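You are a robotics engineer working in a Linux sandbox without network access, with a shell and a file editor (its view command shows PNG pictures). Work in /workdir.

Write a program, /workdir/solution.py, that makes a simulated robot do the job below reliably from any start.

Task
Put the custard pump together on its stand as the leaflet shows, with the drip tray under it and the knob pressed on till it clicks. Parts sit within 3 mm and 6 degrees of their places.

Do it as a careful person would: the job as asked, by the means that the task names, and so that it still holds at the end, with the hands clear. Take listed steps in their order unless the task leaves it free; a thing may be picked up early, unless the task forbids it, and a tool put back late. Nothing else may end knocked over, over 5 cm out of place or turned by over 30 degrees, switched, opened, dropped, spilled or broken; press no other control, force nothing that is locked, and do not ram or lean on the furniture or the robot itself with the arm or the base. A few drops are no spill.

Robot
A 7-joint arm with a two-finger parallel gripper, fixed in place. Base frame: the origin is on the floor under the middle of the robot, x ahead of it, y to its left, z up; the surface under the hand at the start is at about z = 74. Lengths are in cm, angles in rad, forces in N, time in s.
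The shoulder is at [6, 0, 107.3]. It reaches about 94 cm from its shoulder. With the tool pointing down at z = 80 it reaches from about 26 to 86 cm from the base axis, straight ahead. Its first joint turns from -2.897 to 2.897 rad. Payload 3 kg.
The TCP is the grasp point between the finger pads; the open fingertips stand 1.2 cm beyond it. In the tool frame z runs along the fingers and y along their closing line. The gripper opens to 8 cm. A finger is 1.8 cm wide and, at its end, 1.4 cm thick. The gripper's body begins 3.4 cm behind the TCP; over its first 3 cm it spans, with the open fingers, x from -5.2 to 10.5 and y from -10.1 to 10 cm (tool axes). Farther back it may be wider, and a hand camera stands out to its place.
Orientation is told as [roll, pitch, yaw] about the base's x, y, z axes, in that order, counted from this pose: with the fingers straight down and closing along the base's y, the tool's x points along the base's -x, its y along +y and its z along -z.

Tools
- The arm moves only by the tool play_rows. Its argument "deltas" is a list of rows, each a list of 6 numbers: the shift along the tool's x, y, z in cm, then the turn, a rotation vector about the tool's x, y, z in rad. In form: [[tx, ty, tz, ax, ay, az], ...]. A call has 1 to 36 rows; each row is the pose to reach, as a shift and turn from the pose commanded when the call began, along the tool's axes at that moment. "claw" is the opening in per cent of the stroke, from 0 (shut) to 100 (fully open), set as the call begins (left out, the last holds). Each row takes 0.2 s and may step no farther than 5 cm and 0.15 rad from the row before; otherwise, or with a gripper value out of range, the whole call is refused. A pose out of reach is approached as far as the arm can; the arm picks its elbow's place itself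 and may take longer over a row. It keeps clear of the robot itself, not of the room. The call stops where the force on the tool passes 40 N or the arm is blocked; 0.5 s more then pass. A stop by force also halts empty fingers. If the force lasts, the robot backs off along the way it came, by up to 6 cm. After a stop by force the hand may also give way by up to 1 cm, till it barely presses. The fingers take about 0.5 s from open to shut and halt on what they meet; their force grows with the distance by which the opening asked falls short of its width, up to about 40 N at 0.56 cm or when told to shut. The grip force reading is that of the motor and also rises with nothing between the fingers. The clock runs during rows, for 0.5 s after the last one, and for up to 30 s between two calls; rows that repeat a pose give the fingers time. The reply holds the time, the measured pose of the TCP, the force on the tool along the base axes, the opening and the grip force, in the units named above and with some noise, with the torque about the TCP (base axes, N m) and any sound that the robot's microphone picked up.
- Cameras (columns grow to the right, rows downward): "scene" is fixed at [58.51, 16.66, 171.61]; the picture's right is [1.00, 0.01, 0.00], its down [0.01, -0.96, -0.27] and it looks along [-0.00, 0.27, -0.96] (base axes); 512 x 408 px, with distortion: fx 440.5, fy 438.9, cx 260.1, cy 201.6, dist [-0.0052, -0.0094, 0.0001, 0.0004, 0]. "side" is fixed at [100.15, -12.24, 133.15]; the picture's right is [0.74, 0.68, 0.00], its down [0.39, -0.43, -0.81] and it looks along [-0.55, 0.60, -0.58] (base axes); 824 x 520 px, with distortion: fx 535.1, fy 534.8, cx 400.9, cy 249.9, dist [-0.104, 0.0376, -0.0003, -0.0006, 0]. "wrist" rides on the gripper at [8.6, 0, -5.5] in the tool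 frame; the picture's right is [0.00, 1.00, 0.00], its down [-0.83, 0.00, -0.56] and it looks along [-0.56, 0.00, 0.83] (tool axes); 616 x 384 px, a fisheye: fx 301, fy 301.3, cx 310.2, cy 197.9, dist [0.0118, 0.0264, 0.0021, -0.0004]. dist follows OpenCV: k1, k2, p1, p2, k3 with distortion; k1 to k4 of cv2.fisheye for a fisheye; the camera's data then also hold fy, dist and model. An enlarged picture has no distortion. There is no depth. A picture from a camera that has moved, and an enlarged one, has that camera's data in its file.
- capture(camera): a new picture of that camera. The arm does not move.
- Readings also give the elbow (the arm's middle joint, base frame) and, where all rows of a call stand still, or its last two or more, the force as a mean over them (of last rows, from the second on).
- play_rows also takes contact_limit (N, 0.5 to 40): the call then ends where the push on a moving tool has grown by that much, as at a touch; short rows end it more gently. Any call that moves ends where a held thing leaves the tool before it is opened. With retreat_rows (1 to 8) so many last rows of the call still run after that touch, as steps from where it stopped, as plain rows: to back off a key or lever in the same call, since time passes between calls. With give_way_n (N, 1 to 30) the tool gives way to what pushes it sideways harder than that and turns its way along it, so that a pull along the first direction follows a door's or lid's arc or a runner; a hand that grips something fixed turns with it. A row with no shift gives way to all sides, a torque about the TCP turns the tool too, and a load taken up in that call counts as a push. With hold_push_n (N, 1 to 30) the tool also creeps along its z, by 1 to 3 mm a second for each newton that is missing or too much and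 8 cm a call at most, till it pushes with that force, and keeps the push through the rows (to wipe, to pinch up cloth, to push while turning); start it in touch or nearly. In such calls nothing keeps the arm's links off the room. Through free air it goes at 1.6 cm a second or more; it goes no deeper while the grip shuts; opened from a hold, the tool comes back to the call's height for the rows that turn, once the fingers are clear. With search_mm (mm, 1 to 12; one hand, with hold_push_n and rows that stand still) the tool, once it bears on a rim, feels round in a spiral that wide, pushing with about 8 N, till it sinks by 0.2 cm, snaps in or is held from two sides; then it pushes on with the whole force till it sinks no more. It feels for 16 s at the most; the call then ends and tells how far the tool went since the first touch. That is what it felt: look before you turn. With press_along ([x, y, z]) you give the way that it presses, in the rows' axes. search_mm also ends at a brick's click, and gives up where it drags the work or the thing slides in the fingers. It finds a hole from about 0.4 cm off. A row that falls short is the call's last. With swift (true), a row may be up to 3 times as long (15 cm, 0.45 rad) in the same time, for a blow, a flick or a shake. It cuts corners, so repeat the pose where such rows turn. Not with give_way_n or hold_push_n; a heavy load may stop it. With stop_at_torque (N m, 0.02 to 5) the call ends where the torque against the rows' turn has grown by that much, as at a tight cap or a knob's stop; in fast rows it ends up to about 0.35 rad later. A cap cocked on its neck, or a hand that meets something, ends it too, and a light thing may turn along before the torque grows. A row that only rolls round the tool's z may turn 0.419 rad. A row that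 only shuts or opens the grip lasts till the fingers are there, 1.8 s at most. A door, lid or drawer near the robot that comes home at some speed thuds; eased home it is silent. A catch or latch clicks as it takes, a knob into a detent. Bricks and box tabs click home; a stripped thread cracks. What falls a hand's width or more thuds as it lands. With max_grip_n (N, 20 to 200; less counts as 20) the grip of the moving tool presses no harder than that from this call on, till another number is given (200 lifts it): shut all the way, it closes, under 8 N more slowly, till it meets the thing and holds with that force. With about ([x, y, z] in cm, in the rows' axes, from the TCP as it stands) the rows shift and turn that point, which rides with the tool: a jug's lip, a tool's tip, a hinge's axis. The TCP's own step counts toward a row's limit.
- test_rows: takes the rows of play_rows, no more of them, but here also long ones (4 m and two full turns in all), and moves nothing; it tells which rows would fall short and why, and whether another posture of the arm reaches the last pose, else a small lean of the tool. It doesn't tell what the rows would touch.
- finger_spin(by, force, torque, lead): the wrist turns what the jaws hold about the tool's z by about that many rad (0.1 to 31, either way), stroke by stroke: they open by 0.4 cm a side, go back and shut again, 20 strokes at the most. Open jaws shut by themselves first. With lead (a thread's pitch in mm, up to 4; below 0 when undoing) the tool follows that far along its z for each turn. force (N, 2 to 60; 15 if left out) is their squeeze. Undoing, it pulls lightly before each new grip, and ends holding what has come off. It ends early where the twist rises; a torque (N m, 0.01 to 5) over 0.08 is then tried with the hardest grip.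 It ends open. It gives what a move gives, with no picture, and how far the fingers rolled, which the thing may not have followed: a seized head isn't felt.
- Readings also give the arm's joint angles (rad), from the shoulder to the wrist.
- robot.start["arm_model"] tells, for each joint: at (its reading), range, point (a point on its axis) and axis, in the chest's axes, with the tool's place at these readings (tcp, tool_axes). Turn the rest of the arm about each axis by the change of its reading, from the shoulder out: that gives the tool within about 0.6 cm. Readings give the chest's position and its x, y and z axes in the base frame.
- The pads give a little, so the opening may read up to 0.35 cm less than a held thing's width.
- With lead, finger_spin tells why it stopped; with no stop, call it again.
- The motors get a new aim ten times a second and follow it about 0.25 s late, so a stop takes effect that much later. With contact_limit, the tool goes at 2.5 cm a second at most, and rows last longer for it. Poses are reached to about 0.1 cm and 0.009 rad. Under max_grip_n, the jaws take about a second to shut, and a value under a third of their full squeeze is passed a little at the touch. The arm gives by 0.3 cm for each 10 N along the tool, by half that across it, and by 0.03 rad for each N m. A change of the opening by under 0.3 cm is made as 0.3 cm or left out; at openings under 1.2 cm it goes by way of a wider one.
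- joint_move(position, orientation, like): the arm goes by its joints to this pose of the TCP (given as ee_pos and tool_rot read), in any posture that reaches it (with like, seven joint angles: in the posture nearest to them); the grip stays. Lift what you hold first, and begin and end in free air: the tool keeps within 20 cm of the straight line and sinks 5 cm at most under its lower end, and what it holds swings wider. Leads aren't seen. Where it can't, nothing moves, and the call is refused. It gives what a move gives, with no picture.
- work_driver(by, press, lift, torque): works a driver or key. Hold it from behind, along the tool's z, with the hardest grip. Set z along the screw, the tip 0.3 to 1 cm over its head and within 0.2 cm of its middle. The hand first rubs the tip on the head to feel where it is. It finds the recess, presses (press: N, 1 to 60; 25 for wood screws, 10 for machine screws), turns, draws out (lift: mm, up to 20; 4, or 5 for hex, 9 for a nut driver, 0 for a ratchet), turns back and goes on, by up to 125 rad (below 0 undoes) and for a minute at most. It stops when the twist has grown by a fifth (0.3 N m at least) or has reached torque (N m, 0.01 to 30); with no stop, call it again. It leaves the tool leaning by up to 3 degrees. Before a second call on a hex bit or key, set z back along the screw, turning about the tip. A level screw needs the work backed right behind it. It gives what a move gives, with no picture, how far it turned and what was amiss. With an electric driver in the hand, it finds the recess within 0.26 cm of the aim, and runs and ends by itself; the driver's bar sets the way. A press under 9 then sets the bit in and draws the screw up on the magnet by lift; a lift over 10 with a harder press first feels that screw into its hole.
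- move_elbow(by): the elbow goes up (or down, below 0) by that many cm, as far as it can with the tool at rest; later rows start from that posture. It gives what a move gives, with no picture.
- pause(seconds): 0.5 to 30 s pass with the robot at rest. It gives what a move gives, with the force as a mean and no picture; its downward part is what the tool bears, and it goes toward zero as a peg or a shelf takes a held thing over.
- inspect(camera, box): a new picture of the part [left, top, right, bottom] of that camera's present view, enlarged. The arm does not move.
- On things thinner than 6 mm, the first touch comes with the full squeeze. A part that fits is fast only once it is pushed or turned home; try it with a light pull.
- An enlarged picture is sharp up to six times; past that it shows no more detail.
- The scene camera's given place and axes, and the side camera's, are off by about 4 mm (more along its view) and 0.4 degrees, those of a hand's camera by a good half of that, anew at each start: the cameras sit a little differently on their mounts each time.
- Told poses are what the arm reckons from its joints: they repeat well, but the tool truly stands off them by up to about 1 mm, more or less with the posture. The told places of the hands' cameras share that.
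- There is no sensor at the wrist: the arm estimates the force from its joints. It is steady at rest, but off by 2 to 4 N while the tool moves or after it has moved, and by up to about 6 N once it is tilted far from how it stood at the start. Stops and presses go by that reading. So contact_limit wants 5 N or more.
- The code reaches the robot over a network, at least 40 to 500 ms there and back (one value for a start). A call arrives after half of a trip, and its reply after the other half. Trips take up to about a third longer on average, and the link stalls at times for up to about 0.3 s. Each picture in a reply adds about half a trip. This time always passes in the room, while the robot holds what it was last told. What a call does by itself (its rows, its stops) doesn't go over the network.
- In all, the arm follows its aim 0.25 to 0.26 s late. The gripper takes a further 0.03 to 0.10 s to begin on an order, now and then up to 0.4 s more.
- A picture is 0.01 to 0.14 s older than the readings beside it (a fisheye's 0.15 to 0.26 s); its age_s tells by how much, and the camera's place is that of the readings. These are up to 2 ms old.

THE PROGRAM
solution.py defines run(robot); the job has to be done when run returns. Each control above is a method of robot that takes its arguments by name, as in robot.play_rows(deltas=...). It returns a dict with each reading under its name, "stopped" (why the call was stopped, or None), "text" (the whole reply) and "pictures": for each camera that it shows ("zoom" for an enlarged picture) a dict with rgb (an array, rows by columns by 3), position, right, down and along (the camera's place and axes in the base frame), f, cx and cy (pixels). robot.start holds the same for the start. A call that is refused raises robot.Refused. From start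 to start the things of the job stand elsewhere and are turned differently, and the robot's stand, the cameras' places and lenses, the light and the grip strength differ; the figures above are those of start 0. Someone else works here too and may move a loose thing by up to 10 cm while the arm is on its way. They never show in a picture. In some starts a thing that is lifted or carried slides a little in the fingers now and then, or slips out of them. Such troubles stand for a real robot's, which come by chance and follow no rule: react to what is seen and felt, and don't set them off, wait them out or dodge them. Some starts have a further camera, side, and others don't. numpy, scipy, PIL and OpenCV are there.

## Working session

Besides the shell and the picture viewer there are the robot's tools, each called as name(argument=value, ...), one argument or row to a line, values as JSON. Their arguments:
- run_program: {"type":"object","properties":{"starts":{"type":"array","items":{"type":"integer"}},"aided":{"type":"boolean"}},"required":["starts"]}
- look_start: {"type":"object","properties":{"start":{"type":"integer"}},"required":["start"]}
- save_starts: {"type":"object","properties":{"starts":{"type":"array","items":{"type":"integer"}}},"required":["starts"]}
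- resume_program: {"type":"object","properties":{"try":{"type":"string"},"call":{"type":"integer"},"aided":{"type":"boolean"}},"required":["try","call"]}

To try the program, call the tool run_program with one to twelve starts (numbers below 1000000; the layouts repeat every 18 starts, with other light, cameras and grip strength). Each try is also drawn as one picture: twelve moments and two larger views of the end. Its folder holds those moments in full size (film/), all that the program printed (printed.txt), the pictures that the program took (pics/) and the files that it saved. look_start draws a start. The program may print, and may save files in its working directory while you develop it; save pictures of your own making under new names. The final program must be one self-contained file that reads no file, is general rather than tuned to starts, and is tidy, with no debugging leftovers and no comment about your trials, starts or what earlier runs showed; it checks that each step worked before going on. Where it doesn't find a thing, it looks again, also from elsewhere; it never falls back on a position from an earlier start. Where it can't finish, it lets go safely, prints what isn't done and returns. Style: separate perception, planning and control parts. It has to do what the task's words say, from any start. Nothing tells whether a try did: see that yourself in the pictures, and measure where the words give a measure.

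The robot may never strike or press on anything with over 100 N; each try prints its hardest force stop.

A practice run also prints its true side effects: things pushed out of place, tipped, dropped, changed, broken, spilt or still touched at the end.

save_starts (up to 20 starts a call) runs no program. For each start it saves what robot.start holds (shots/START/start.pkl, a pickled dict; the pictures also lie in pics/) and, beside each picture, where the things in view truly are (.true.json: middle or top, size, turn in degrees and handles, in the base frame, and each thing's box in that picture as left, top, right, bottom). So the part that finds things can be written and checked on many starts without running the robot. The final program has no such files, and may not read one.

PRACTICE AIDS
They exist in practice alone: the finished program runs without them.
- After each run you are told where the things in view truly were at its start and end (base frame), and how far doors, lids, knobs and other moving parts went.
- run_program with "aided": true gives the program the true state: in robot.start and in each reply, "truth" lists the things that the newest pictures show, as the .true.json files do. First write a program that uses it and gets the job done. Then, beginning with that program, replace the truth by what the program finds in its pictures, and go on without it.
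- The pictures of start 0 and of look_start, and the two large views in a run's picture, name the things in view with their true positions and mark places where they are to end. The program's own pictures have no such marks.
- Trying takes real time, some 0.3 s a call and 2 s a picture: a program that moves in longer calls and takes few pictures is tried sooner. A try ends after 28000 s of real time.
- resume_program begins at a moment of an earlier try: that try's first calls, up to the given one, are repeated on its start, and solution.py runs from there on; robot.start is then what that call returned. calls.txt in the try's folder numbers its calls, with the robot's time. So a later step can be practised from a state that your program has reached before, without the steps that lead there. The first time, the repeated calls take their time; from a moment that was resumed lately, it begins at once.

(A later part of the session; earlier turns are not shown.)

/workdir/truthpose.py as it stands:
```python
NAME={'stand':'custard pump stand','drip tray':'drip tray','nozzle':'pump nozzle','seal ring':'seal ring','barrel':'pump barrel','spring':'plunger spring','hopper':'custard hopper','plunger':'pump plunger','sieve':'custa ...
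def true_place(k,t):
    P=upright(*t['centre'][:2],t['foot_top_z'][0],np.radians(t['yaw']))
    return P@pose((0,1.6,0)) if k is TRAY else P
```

```bash
cd /workdir && ls -la src && wc -l src/*.py debug_tail.py truthpose.py && cat build.sh && cat src/a_*.py src/b_*.py
```

```text
total 124
drwxr-xr-x 2 agent agent  4096 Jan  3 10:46 .
drwxr-xr-x 7 agent agent  4096 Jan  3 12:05 ..
-rw-r--r-- 1 agent agent  2526 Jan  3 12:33 a_head.py
-rw-r--r-- 1 agent agent  9766 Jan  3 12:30 b_shapes.py
-rw-r--r-- 1 agent agent  7796 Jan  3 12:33 c_parts.py
-rw-r--r-- 1 agent agent  5475 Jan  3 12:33 c_robot.py
-rw-r--r-- 1 agent agent  6958 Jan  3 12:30 d_view.py
-rw-r--r-- 1 agent agent  5524 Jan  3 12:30 e_fit.py
-rw-r--r-- 1 agent agent  8080 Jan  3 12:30 f_find.py
-rw-r--r-- 1 agent agent  3626 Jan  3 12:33 g_table.py
-rw-r--r-- 1 agent agent 10709 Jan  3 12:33 h_eyes.py
-rw-r--r-- 1 agent agent 17772 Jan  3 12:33 k_plan.py
-rw-r--r-- 1 agent agent  4911 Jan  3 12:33 m_arm.py
-rw-r--r-- 1 agent agent 16219 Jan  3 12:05 p_job.py
    94 src/a_head.py
   225 src/b_shapes.py
   185 src/c_parts.py
   100 src/c_robot.py
   139 src/d_view.py
   112 src/e_fit.py
   134 src/f_find.py
    96 src/g_table.py
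   192 src/h_eyes.py
   336 src/k_plan.py
    94 src/m_arm.py
   334 src/p_job.py
    96 debug_tail.py
     4 truthpose.py
  2141 total
#!/bin/bash
cd /workdir
cat src/*.py > solution.py
if [ "$1" != final ]; then cat truthpose.py debug_tail.py >> solution.py; fi
python3 -c "import ast;ast.parse(open('solution.py').read())" && wc -l solution.py
"""Assembles the custard pump on its stand. Lengths are in cm, angles in rad, forces in N."""

import itertools
from dataclasses import dataclass, replace
from functools import cache

import cv2
import numpy as np
from scipy.optimize import least_squares
from scipy.spatial.transform import Rotation

UP = np.array([0.0, 0.0, 1.0])
DOWNWARD = np.diag([-1.0, 1.0, -1.0])


class Trouble(Exception):
    """A step did not work out; the message says what was seen or felt."""


# ======================================================================================
# Poses (4 x 4 matrices)
# ======================================================================================

def pose(position=(0, 0, 0), rotation=None):
    matrix = np.eye(4)
    matrix[:3, 3] = position
    if rotation is not None:
        matrix[:3, :3] = rotation
    return matrix


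def turn(rotation_vector):
    return cv2.Rodrigues(np.array(rotation_vector, float))[0]


def turn_vector(rotation):
    return Rotation.from_matrix(rotation[:3, :3]).as_rotvec()


def upright(x, y, z, yaw=0.0):
    return pose((x, y, z), turn(UP * yaw))


def inverse(matrix):
    return pose(-matrix[:3, :3].T @ matrix[:3, 3], matrix[:3, :3].T)


def carry(matrix, points):
    return np.asarray(points, float) @ matrix[:3, :3].T + matrix[:3, 3]


def shifted(matrix, shift):
    return pose(matrix[:3, 3] + shift, matrix[:3, :3])


def blend(first, last, share):
    spin = turn_vector(first[:3, :3].T @ last[:3, :3])
    return pose(first[:3, 3] + share * (last[:3, 3] - first[:3, 3]),
                first[:3, :3] @ turn(share * spin))


def gap(first, last):
    """Distance and angle between two poses."""
    return (np.linalg.norm(last[:3, 3] - first[:3, 3]),
            np.linalg.norm(turn_vector(first[:3, :3].T @ last[:3, :3])))


def unit(vectors):
    vectors = np.asarray(vectors, float)
    return vectors / np.maximum(np.linalg.norm(vectors, axis=-1, keepdims=True), 1e-9)


def dot(first, second):
    return np.sum(first * second, axis=-1, keepdims=True)


def wrap(angle):
    return (angle + np.pi) % (2 * np.pi) - np.pi


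def heading(vector):
    return np.arctan2(vector[1], vector[0])


def lean(matrix):
    """Angle between a pose's z axis and the vertical."""
    return np.arccos(np.clip(matrix[2, 2], -1, 1))


def turn_onto(source, target):
    """The smallest rotation that takes one direction to another."""
    axis = np.cross(source, target)
    return turn(unit(axis) * np.arctan2(np.linalg.norm(axis), np.dot(source, target)))


# ======================================================================================
# Shapes: each tells how far points are from it and which edges a camera would see
# ======================================================================================

class Turned:
    """A solid of revolution about z, from its outline of (radius, height) corners.

    Corners listed in `smooth` do not show as an edge.
    """

    CELL = 0.02
    ROOM = 2.0

    def __init__(self, outline, smooth=()):
        self.outline = np.array(outline, float)
        self.radius, self.height = self.outline.max(axis=0)
        self.rims = [corner for index, corner in enumerate(self.outline)
                     if corner[0] > 0 and index not in smooth]
        self.extent = np.array([self.radius + self.ROOM, self.height + 2 * self.ROOM])
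        solid = np.zeros(np.int32(self.extent[::-1] / self.CELL) + 2, np.uint8)
        cv2.fillPoly(solid, [np.int32(np.round((self.outline + [0, self.ROOM]) / self.CELL))], 1)
        outside, inside = (cv2.distanceTransform(mask, cv2.DIST_L2, 5) for mask in (1 - solid, solid))
        self.section = (outside - np.maximum(inside - 1, 0)) * self.CELL

    def distance(self, points):
        radius, height = np.hypot(points[..., 0], points[..., 1]), points[..., 2]
        column = np.int32(np.minimum(radius, self.extent[0]) / self.CELL + 0.5)
        row = np.int32(np.clip(height + self.ROOM, 0, self.extent[1]) / self.CELL + 0.5)
        beyond = np.hypot(np.maximum(radius - self.radius, 0),
                          np.maximum(np.abs(height - self.height / 2) - self.height / 2, 0))
        near = self.section[row, column]
        return np.where(beyond > self.ROOM, np.maximum(beyond, near), near)

    def contains(self, points):
        return self.distance(points) < -0.015

    def edges(self, eye, spacing):
        """Points and directions of the rims, and of the outline as seen from `eye`."""
        points, directions = [], []
        for radius, height in self.rims:
            angle = np.linspace(0, 2 * np.pi, int(2 * np.pi * radius / spacing) + 4, endpoint=False)
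            points.append(np.c_[radius * np.cos(angle), radius * np.sin(angle), height + 0 * angle])
            directions.append(np.c_[-np.sin(angle), np.cos(angle), 0 * angle])
        for low, high in zip(self.outline, np.roll(self.outline, -1, axis=0)):
            out, rise = high - low
            if rise < 0.25 or min(low[0], high[0]) == 0:
                continue
            cosine = (low[0] + out / rise * (eye[2] - low[1])) / max(np.hypot(*eye[:2]), 1e-6)
            if abs(cosine) >= 1:
                continue
            count = int(np.hypot(out, rise) / spacing) + 1
            radius, height = (low + (np.arange(count)[:, None] + 0.5) / count * (high - low)).T
            for angle in heading(eye) + np.array([-1, 1]) * np.arccos(cosine):
                points.append(np.c_[radius * np.cos(angle), radius * np.sin(angle), height])
                directions.append(np.tile(unit([out * np.cos(angle), out * np.sin(angle), rise]),
                                          (count, 1)))
        return np.vstack(points), np.vstack(directions)


@dataclass(eq=False)
class Slab:
    """An upright prism over a rectangle with rounded corners, hollow if `wall` is given."""

    x: tuple
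    y: tuple
    z: tuple
    corner: float = 0.0
    wall: float = 0.0

    def _sideways(self, points):
        across = np.abs(points[..., 0] - sum(self.x) / 2) - (self.x[1] - self.x[0]) / 2 + self.corner
        along = np.abs(points[..., 1] - sum(self.y) / 2) - (self.y[1] - self.y[0]) / 2 + self.corner
        return (np.hypot(np.maximum(across, 0), np.maximum(along, 0))
                + np.minimum(np.maximum(across, along), 0) - self.corner)

    def distance(self, points):
        side = self._sideways(points)
        level = np.abs(points[..., 2] - sum(self.z) / 2) - (self.z[1] - self.z[0]) / 2
        return np.hypot(np.maximum(side, 0), np.maximum(level, 0)) + np.minimum(np.maximum(side, level), 0)

    def contains(self, points):
        side = self._sideways(points)
        solid = (side < -0.03) & (points[..., 2] > self.z[0] + 0.03) & (points[..., 2] < self.z[1] - 0.03)
        return solid & (side > 0.03 - self.wall) if self.wall else solid

    def border(self, spacing, inset=0.0):
        """Points and directions round the rectangle."""
        radius = max(self.corner - inset, 0.0)
        keep = inset + radius
        (left, right), (near, far) = self.x, self.y
        centres = np.array([[right - keep, far - keep], [left + keep, far - keep],
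                            [left + keep, near + keep], [right - keep, near + keep]])
        points, angles = [], []
        for index, centre in enumerate(centres):
            count = int(radius * np.pi / 2 / spacing)
            arc = (index + (np.arange(count) + 0.5) / max(count, 1)) * np.pi / 2
            run = centres[(index + 1) % 4] - centre
            count = int(np.linalg.norm(run) / spacing)
            share = (np.arange(count)[:, None] + 0.5) / max(count, 1)
            angles += [arc, np.full(count, (index + 1) * np.pi / 2)]
            points += [np.tile(centre, (len(arc), 1)), centre + share * run]
        angle = np.concatenate(angles)
        return (np.vstack(points) + radius * np.c_[np.cos(angle), np.sin(angle)],
                np.c_[-np.sin(angle), np.cos(angle), 0 * angle])

    def edges(self, eye, spacing):
        loops = [(0.0, self.z[0]), (0.0, self.z[1])] + ([(self.wall, self.z[1])] if self.wall else [])
        points, directions = [], []
        for inset, height in loops:
            flat, along = self.border(spacing, inset)
            points.append(np.c_[flat, np.full(len(flat), height)])
            directions.append(along)
        return np.vstack(points), np.vstack(directions)


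class Floor(Slab):
    """A slab that hides things but has no edges of its own."""

    def edges(self, eye, spacing):
        return np.zeros((2, 0, 3))


@dataclass(eq=False)
class Pierced:
    """A shape with an upright hole through it; the hole's wall is a shape of its own."""

    shape: Slab
    centre: tuple
    radius: float

    def distance(self, points):
        return np.maximum(self.shape.distance(points), self._within(points))

    def contains(self, points):
        return self.shape.contains(points) & (self._within(points) < 0)

    def edges(self, eye, spacing):
        return self.shape.edges(eye, spacing)

    def _within(self, points):
        return self.radius - np.hypot(points[..., 0] - self.centre[0], points[..., 1] - self.centre[1])


@dataclass(eq=False)
class Coil:
    """A wire wound about z, ending above the x axis."""

    middle: float
    wire: float
    height: float
    turns: float

    @property
    def radius(self):
        return self.middle + self.wire

    def sleeve(self):
        """The tube that the turns fill."""
        inner = self.middle - self.wire
        return Turned([(inner, 0), (self.radius, 0), (self.radius, self.height), (inner, self.height)])

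    def distance(self, points):
        return np.hypot(np.maximum(np.hypot(points[..., 0], points[..., 1]) - self.radius, 0),
                        np.maximum(np.abs(points[..., 2] - self.height / 2) - self.height / 2, 0))

    def contains(self, points):
        pitch = (self.height - 2 * self.wire) / self.turns
        phase = np.arctan2(points[..., 1], points[..., 0]) / (2 * np.pi)
        below = np.round((self.height - self.wire - points[..., 2]) / pitch + phase) - phase
        rise = points[..., 2] - (self.height - self.wire - below * pitch)
        out = np.hypot(points[..., 0], points[..., 1]) - self.middle
        return (below >= 0) & (below <= self.turns) & (np.hypot(out, rise) < self.wire - 0.025)

    def edges(self, eye, spacing):
        pitch = (self.height - 2 * self.wire) / self.turns
        below = np.arange(0, self.turns, spacing / (2 * np.pi * self.middle))
        cosine, sine = np.cos(-2 * np.pi * below), np.sin(-2 * np.pi * below)
        core = np.c_[self.middle * cosine, self.middle * sine, self.height - self.wire - below * pitch]
        along = unit(np.c_[-sine, cosine, np.full(len(below), pitch / (2 * np.pi * self.middle))])
        aside = self.wire * unit(np.cross(along, eye - core))
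        return np.vstack([core + aside, core - aside]), np.vstack([along, along])


class Built:
    """Several shapes, each at its own pose, that move as one."""

    def __init__(self, *members):
        self.members = [member if isinstance(member, tuple) else (member, np.eye(4)) for member in members]

    def distance(self, points):
        return np.min([shape.distance(carry(inverse(place), points)) for shape, place in self.members], axis=0)

    def contains(self, points):
        return np.any([shape.contains(carry(np.linalg.inv(place), points))
                       for shape, place in self.members], axis=0)

    def edges(self, eye, spacing):
        points, directions = [], []
        for shape, place in self.members:
            at, along = shape.edges(carry(np.linalg.inv(place), eye), spacing)
            points.append(carry(place, at))
            directions.append(along @ place[:3, :3].T)
        return np.vstack(points), np.vstack(directions)


@cache
def skeleton(shape):
    """Points along a shape's edges."""
    return shape.edges(1e3 * UP, 0.7)[0]


@cache
def bounds(shape):
    """The middle and the half sizes of the box round a shape."""
    low, high = skeleton(shape).min(axis=0), skeleton(shape).max(axis=0)
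    return (low + high) / 2, (high - low) / 2 + 0.1


def middle_of(shape, place):
    return carry(place, bounds(shape)[0])


def lowest(shape, place):
    return carry(place, skeleton(shape))[:, 2].min()
```

```bash
cd /workdir && cat src/c_*.py
```

```text
# ======================================================================================
# The pump's parts and the other things on the table
# ======================================================================================

@dataclass(frozen=True)
class Look:
    """How a thing shows from above: a band of one colour at one height. `least` is the score that tells it."""

    least: float
    colour: str
    height: float
    inner: float
    outer: float
    rim: float = 0.0
    turns: int = 1


@dataclass(frozen=True)
class Hold:
    """Where the fingers take a part (in its own axes), how wide it is there and their opening."""

    point: tuple
    width: float
    opening: float
    squeeze_to: float = 0.0
    endwise: bool = False


@dataclass(frozen=True)
class Rest:
    """How a part may lie after a fall, and how the pads can take it then.

    `leans` are those of its axis, in degrees; `colour` shows most at `anchor`, a height on that axis.
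    """

    leans: tuple
    colour: str
    anchor: float
    holds: tuple = ()
    reversible: bool = False


@dataclass(frozen=True)
class Seat:
    """Where a part's foot sits over the stand's foot, what it slides on, and for how far.

    A part is let go `drop` above its seat where the hand cannot follow it all the way.
    """

    height: float
    onto: str
    travel: float
    drop: float = 0.0


@dataclass(frozen=True, eq=False)
class Kind:
    name: str
    shape: object
    look: Look
    hold: Hold = None
    seat: Seat = None
    rest: Rest = None


TABLE_LEVEL = 74.0
HOLE = np.array([0.0, -2.0, 7.6])
BORE = Turned([(0.85, 0), (1.3, 0), (1.3, 1.2), (0.95, 1.2), (0.85, 1.1)], smooth=(1, 2))
STAND = Kind(
    "stand",
    Built(Slab((-6.5, 6.5), (-8, 8), (0.3, 1.41), 0.15),
          Slab((4.2, 4.9), (-5.0, 2.7), (1.4, 2.02)), Slab((-4.9, -4.2), (-5.0, 2.7), (1.4, 2.02)),
          Slab((-4.2, 4.2), (2.15, 2.7), (1.4, 2.02)),
          Pierced(Slab((-2.1, 2.1), (-4.2, 7.4), (6.4, 7.6), 1.1), HOLE[:2], 1.1),
          (BORE, pose(HOLE - 1.2 * UP)),
          (Turned([(0, 0), (1.2, 0), (1.2, 5), (0, 5)], smooth=(1, 2)), pose((0, 5.4, 1.4)))),
    Look(0.5, "blue", 2.0, 0.0, 6.5, turns=36))

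TRAY = Kind(
    "drip tray",
    Built(Slab((-4, 4), (-4, 4), (0.27, 1.38), 0.72, wall=0.27), Floor((-3.9, 3.9), (-3.9, 3.9), (0.05, 0.35), 0.72),
          Slab((-0.68, 0.68), (-7.2, -3.9), (0.18, 1.8), 0.15)),
    Look(0.75, "white", 1.0, 0.0, 4.0, turns=36),
    Hold((0, -5.9, 1.55), 1.35, 3.2), Seat(1.4, "stand", 6.8), Rest((0,), "white", 0.7))
NOZZLE = Kind(
    "nozzle",
    Turned([(0, 0), (0.48, 0), (0.8, 0.9), (0.8, 2.6), (1.2, 2.6), (1.2, 4.65), (1.05, 4.8), (0.5, 4.8),
            (0.5, 4.0), (0, 4.0)], smooth=(8,)),
    Look(0.7, "yellow", 4.6, 0.0, 1.2, 1.2),
    Hold((0, 0, 4.3), 2.35, 3.8), Seat(5.0, "stand", 2.6),
    Rest((0, 90, 180), "yellow", 2.8,
         (Hold((0, 0, 3.9), 2.35, 3.8), Hold((0, 0, 1.2), 1.55, 3.2), Hold((0, 0, 2.4), 4.75, 6.0, endwise=True))))
RING = Kind(
    "seal ring",
    Turned([(1.35, 0), (1.85, 0), (1.9, 0.05), (1.9, 0.75), (1.85, 0.8), (1.35, 0.8), (1.25, 0.7), (1.25, 0.1)],
           smooth=(0, 1, 4)),
    Look(0.6, "red", 0.7, 1.25, 1.9, 1.9),
    Hold((0, 0, 1.33), 3.55, 5.2, squeeze_to=3.55), Seat(7.6, "nozzle", 2.2, drop=1.5),
    Rest((0, 90), "red", 0.4, (Hold((0, 0, 0.6), 3.55, 5.2, squeeze_to=3.55),), reversible=True))
BARREL = Kind(
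    "barrel",
    Turned([(1.4, 0), (1.7, 0), (1.7, 5.15), (1.66, 5.2), (1.4, 5.2), (1.27, 5.06), (1.27, 0.14)],
           smooth=(0, 3, 6)),
    Look(0.75, "dark", 5.1, 0.0, 1.25, 1.6),
    Hold((0, 0, 4.4), 3.35, 4.8), Seat(8.4, "nozzle", 1.4),
    Rest((0, 90), "steel", 2.6, (Hold((0, 0, 3.8), 3.35, 4.8), Hold((0, 0, 2.6), 5.15, 6.4, endwise=True)),
         reversible=True))
SPRING = Kind(
    "spring", Coil(0.985, 0.16, 2.64, 5),
    Look(0.4, "green", 2.0, 0.5, 1.15, turns=8),
    Hold((0, 0, 2.7), 2.2, 3.7), Seat(9.8, "barrel", 3.8, drop=2.7),
    Rest((0, 90), "green", 1.3, (Hold((0, 0, 2.35), 2.2, 3.7), Hold((0, 0, 1.3), 2.6, 4.0, endwise=True)),
         reversible=True))
HOPPER = Kind(
    "hopper",
    Turned([(1.9, 0), (2.2, 0), (2.2, 2.0), (5.3, 4.6), (5.3, 7.2), (5.12, 7.2), (5.05, 7.13), (5.05, 4.85),
            (1.3, 1.8), (1.3, 1.4), (1.76, 1.4), (1.76, 0.14)], smooth=(0, 5, 9, 10, 11)),
    Look(0.6, "", 7.2, 0.0, 5.3, 5.2),
    Hold((0, 5.15, 6.6), 0.35, 2.4), Seat(12.2, "barrel", 1.4),
    Rest((0, 56, 90, 180), "steel", 4.3, tuple(Hold((0, side, 6.3), 0.35, 2.4) for side in (-5.15, 5.15))))
PLUNGER = Kind(
    "plunger",
    Turned([(0, 0), (1.05, 0), (1.2, 0.15), (1.2, 2.0), (0.5, 2.15), (0.5, 11.05), (0.35, 11.2), (0, 11.2)],
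           smooth=(1, 4)),
    Look(0.5, "white", 2.5, 0.5, 1.2, 1.25),
    Hold((0, 0, 10.3), 0.95, 2.6), Seat(12.4, "hopper", 1.6),
    Rest((0, 94), "white", 1.5, tuple(Hold((0, 0, height), 0.95, 2.6) for height in (9.8, 8.0, 5.5, 3.6))))
SIEVE = Kind(
    "sieve",
    Turned([(0.68, 0), (4.86, 0), (4.86, 0.95), (4.52, 0.95), (4.52, 0.3), (0.9, 0.3), (0.9, 2.08), (0.68, 2.1),
            (0.55, 1.95), (0.55, 0.13)], smooth=(0, 5, 9)),
    Look(0.7, "yellow", 0.9, 0.0, 4.85, 4.85),
    Hold((0, 0, 2.45), 1.7, 3.2), Seat(16.8, "plunger", 6.8, drop=1.7), Rest((0, 164), "yellow", 0.5))
LID = Kind(
    "lid",
    Turned([(0.7, 0.6), (4.5, 0.6), (4.5, 0), (4.8, 0), (4.95, 0.15), (4.95, 0.6), (5.41, 0.6), (5.41, 0.89),
            (5.32, 1.01), (1.1, 1.0), (1.1, 2.55), (1.05, 2.6), (0.76, 2.6), (0.55, 2.4), (0.55, 0.75)],
           smooth=(0, 1, 2, 3, 5, 9, 11, 14)),
    Look(0.9, "white", 1.0, 1.2, 5.4, 5.4),
    Hold((0, 0, 2.55), 2.1, 3.6), Seat(18.8, "plunger", 4.2), Rest((0, 159), "white", 0.8))
KNOB = Kind(
    "knob",
    Turned([(0.66, 0), (1.2, 0), (1.2, 1.0), (1.65, 1.0), (1.9, 1.25), (1.9, 2.19), (1.4, 2.7), (0, 2.7),
            (0, 1.05), (0.52, 1.05), (0.52, 0.14)], smooth=(0, 2, 6, 9, 10)),
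    Look(0.8, "dark", 2.2, 0.0, 1.9, 1.9),
    Hold((0, 0, 2.1), 3.65, 5.2), Seat(22.55, "plunger", 1.05),
    Rest((0, 58, 90, 180), "dark", 1.5,
         (Hold((0, 0, 1.7), 3.65, 5.2), Hold((0, 0, -0.2), 2.35, 3.9), Hold((0, 0, 1.35), 2.65, 4.4, endwise=True))))

STEPS = (TRAY, NOZZLE, RING, BARREL, SPRING, HOPPER, PLUNGER, SIEVE, LID, KNOB)

HOLDER = Kind(
    "parts holder",
    Built(Pierced(Slab((-5.5, 5.5), (-2.25, 2.25), (0, 2.3), 0.6), (2.75, 0), 1.4)),
    Look(0.65, "brown", 2.0, 0.0, 2.6, turns=36))
FINDING_ORDER = (SIEVE, LID, HOLDER, PLUNGER, HOPPER, TRAY, RING, SPRING, KNOB, NOZZLE, BARREL)
POCKET = np.array([2.75, 0.0, 0.5])
TARTLET = Kind(
    "tartlet", Turned([(0, 0.4), (1.8, 0.4), (2.55, 2.5), (1.9, 2.7), (0, 2.7)], smooth=(1,)),
    Look(1.0, "yellow", 2.5, 0.0, 1.8, 1.9))
UNDER_TARTLET = Turned([(0, 0), (6, 0), (6, 0.8), (0, 0.8)])
LEAFLET_SIZE = np.array([42.0, 30.3])
LEAFLET_SLOPE = np.radians(62)
LEAFLET = Built((Slab((-21, 21), (0, LEAFLET_SIZE[1]), (-0.2, 0)), pose((0, 0, 0.15), turn([LEAFLET_SLOPE, 0, 0]))))


def is_upright(place):
    return lean(place) < 0.35


def resting(kind, point, angle, yaw):
    """The place of a part that rests at a point, anchor over it, with its axis leaning by an angle toward yaw."""
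    place = pose(rotation=turn(yaw * UP) @ turn([0, angle, 0])) @ pose(-kind.rest.anchor * UP)
    return shifted(place, point - (lowest(kind.shape, place) if angle else place[2, 3]) * UP)


def ends(kind, place):
    """A part's place, and the same room filled the other way up if both its ends are alike."""
    return [place, place @ pose(kind.shape.height * UP, turn([np.pi, 0, 0]))] if kind.rest.reversible else [place]


def squared(place, direction):
    """A round part's place, spun about its axis so that its y comes nearest to a direction."""
    return place @ upright(0, 0, 0, heading(direction @ place[:3, :3]) - np.pi / 2)


# ======================================================================================
# The robot's body
# ======================================================================================

SHOULDER = np.array([6.0, 0.0, 107.3])
UPPER_ARM, FOREARM, WRIST_OFFSET, TOOL_LENGTH = 32.66, 39.28, 8.8, 20.7
UPPER_KINK, FORE_KINK = 0.255, 0.212
TWIST_MIDDLE, TWIST_SPAN = -0.785, 2.7
FINGERTIP, PAD_PIVOT, FINGER_HALF_WIDTH, STROKE = 1.2, 0.7, 0.9, 8.0


def twist_within_range(angle):
    return wrap(angle - TWIST_MIDDLE) + TWIST_MIDDLE


class Posture:
    """Where the arm's joints are, with the elbow up, for an array of tool poses."""

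    def __init__(self, tools):
        self.axis = tools[:, :3, 2]
        self.neck = tools[:, :3, 3] - TOOL_LENGTH * self.axis
        self.forearm = outward = unit((self.neck - SHOULDER) * [1, 1, 0])
        for _ in range(8):
            square = np.cross(UP, outward)
            hinge = np.cross(self.axis, self.forearm)
            hinge = hinge * np.sign(dot(hinge, -square)) - 0.03 * square
            self.hinge = unit(hinge - dot(hinge, self.axis) * self.axis)
            ahead = np.cross(self.hinge, self.axis)
            self.wrist = self.neck - WRIST_OFFSET * ahead
            outward = unit((self.wrist - SHOULDER) * [1, 1, 0])
            span = np.linalg.norm(self.wrist - SHOULDER, axis=1, keepdims=True)
            pitch = np.arcsin((self.wrist - SHOULDER)[:, 2:] / span)
            rise, dip = (np.arccos(np.clip((near ** 2 + span ** 2 - far ** 2) / (2 * near * span), -1, 1))
                         for near, far in ((UPPER_ARM, FOREARM), (FOREARM, UPPER_ARM)))
            self.elbow = SHOULDER + UPPER_ARM * (np.cos(pitch + rise) * outward + np.sin(pitch + rise) * UP)
            self.forearm = np.cos(pitch - dip - FORE_KINK) * outward + np.sin(pitch - dip - FORE_KINK) * UP
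        self.spare = UPPER_ARM + FOREARM - span[:, 0]
        self.joints = np.hstack([
            np.arctan2(outward[:, 1:2], outward[:, :1]), np.pi / 2 - pitch - rise - UPPER_KINK, 0 * span,
            rise + dip + UPPER_KINK + FORE_KINK,
            np.arctan2(dot(np.cross(-square, self.hinge), self.forearm), dot(-square, self.hinge)),
            np.arctan2(dot(self.forearm, ahead), dot(self.forearm, self.axis)),
            twist_within_range(np.arctan2(dot(np.cross(-ahead, tools[:, :3, 0]), self.axis),
                                          dot(-ahead, tools[:, :3, 0])))])

    def balls(self):
        """Centres and radii of balls that cover the arm from the shoulder to the hand."""
        left, back, square = -self.hinge, -self.forearm, unit(np.cross(UP, self.wrist - SHOULDER))
        spots = [(self.wrist + aside * left, 5.3) for aside in (-3.3, 0, 4, 7.8)]
        spots += [(self.neck + along * self.axis, 5.0) for along in (-3.4, 0, 3, 6)]
        spots += [((self.neck + self.wrist) / 2, 5.3)]
        spots += [(self.wrist + along * back + aside * left, radius) for along, aside, radius in
                  ((4, 8.5, 4.5), (8, 8, 4.5), (12, 7, 4.5), (16, 5, 5), (20, 2, 6), (24, 0, 6.2), (29, 0, 6.5), (34, 0, 7))]
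        spots += [(self.elbow + aside * square, 6.0) for aside in (-5.5, 0, 5.5)]
        spots += [(SHOULDER + share * (self.elbow - SHOULDER), 8.5) for share in np.linspace(0, 0.8, 5)]
        return np.stack([np.c_[centres, np.full(len(centres), radius)] for centres, radius in spots], axis=1)


def packed(x, y, z, radius, spacing):
    """Balls of one radius that fill a box, as rows of centre and radius."""
    axes = [np.linspace(low + radius, high - radius, int(np.ceil((high - low - 2 * radius) / spacing)) + 1)
            for low, high in (x, y, z)]
    return np.array([(*centre, radius) for centre in itertools.product(*axes)])


def finger_boxes(opening):
    half = opening / 2
    return [(x, tuple(sorted((side * half, side * (half + thickness)))), z)
            for x, thickness, z in (((-0.9, 0.9), 1.4, (-0.8, 1.2)), ((-1.05, 1.05), 2.0, (-2.0, -0.8)),
                                    ((-1.05, 1.05), 2.6, (-3.4, -2.0))) for side in (-1, 1)]


def finger_screens(opening, tool):
    """The fingers as things that hide what is behind them, a little enlarged."""
    return [(Slab(*((low - 0.1, high + 0.1) for low, high in box)), tool) for box in finger_boxes(opening)]


@cache
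def hand_balls(opening):
    """Balls that cover the hand, in the tool's axes, grown by the gap that each must keep."""
    fingers = np.vstack([packed(*box, 0.1, 0.75) for box in finger_boxes(opening)])
    body = np.vstack([packed((-2.1, 2.1), (-10.3, 10.3), (-5.4, -3.4), 1.0, 1.2),
                      packed((-3.2, 3.2), (-10.3, 10.3), (-10.5, -4.8), 1.6, 1.7),
                      packed((-5.2, -2.5), (-1.7, 1.7), (-8.5, -4.5), 0.7, 1.2),
                      packed((7.4, 10.9), (-1.5, 1.5), (-8.0, -4.3), 0.9, 1.2),
                      packed((3.0, 9.0), (-1.2, 1.2), (-11.0, -6.5), 1.2, 1.5)])
    return np.vstack([fingers + [0, 0, 0, 0.1], body + [0, 0, 0, 0.5]])


def placed(balls, tools):
    """Balls that ride with the tool, for each of the tool poses."""
    centres = balls[:, :3] @ tools[:, :3, :3].transpose(0, 2, 1) + tools[:, None, :3, 3]
    return np.concatenate([centres, np.broadcast_to(balls[:, 3:], centres.shape[:2] + (1,))], axis=2)


def tool_rotation(yaw, tilt=0.0):
    """The tool pointing down, turned by yaw; a positive tilt lowers the side that bears the camera."""
    return turn(UP * yaw) @ turn([0, -tilt, 0]) @ DOWNWARD
```

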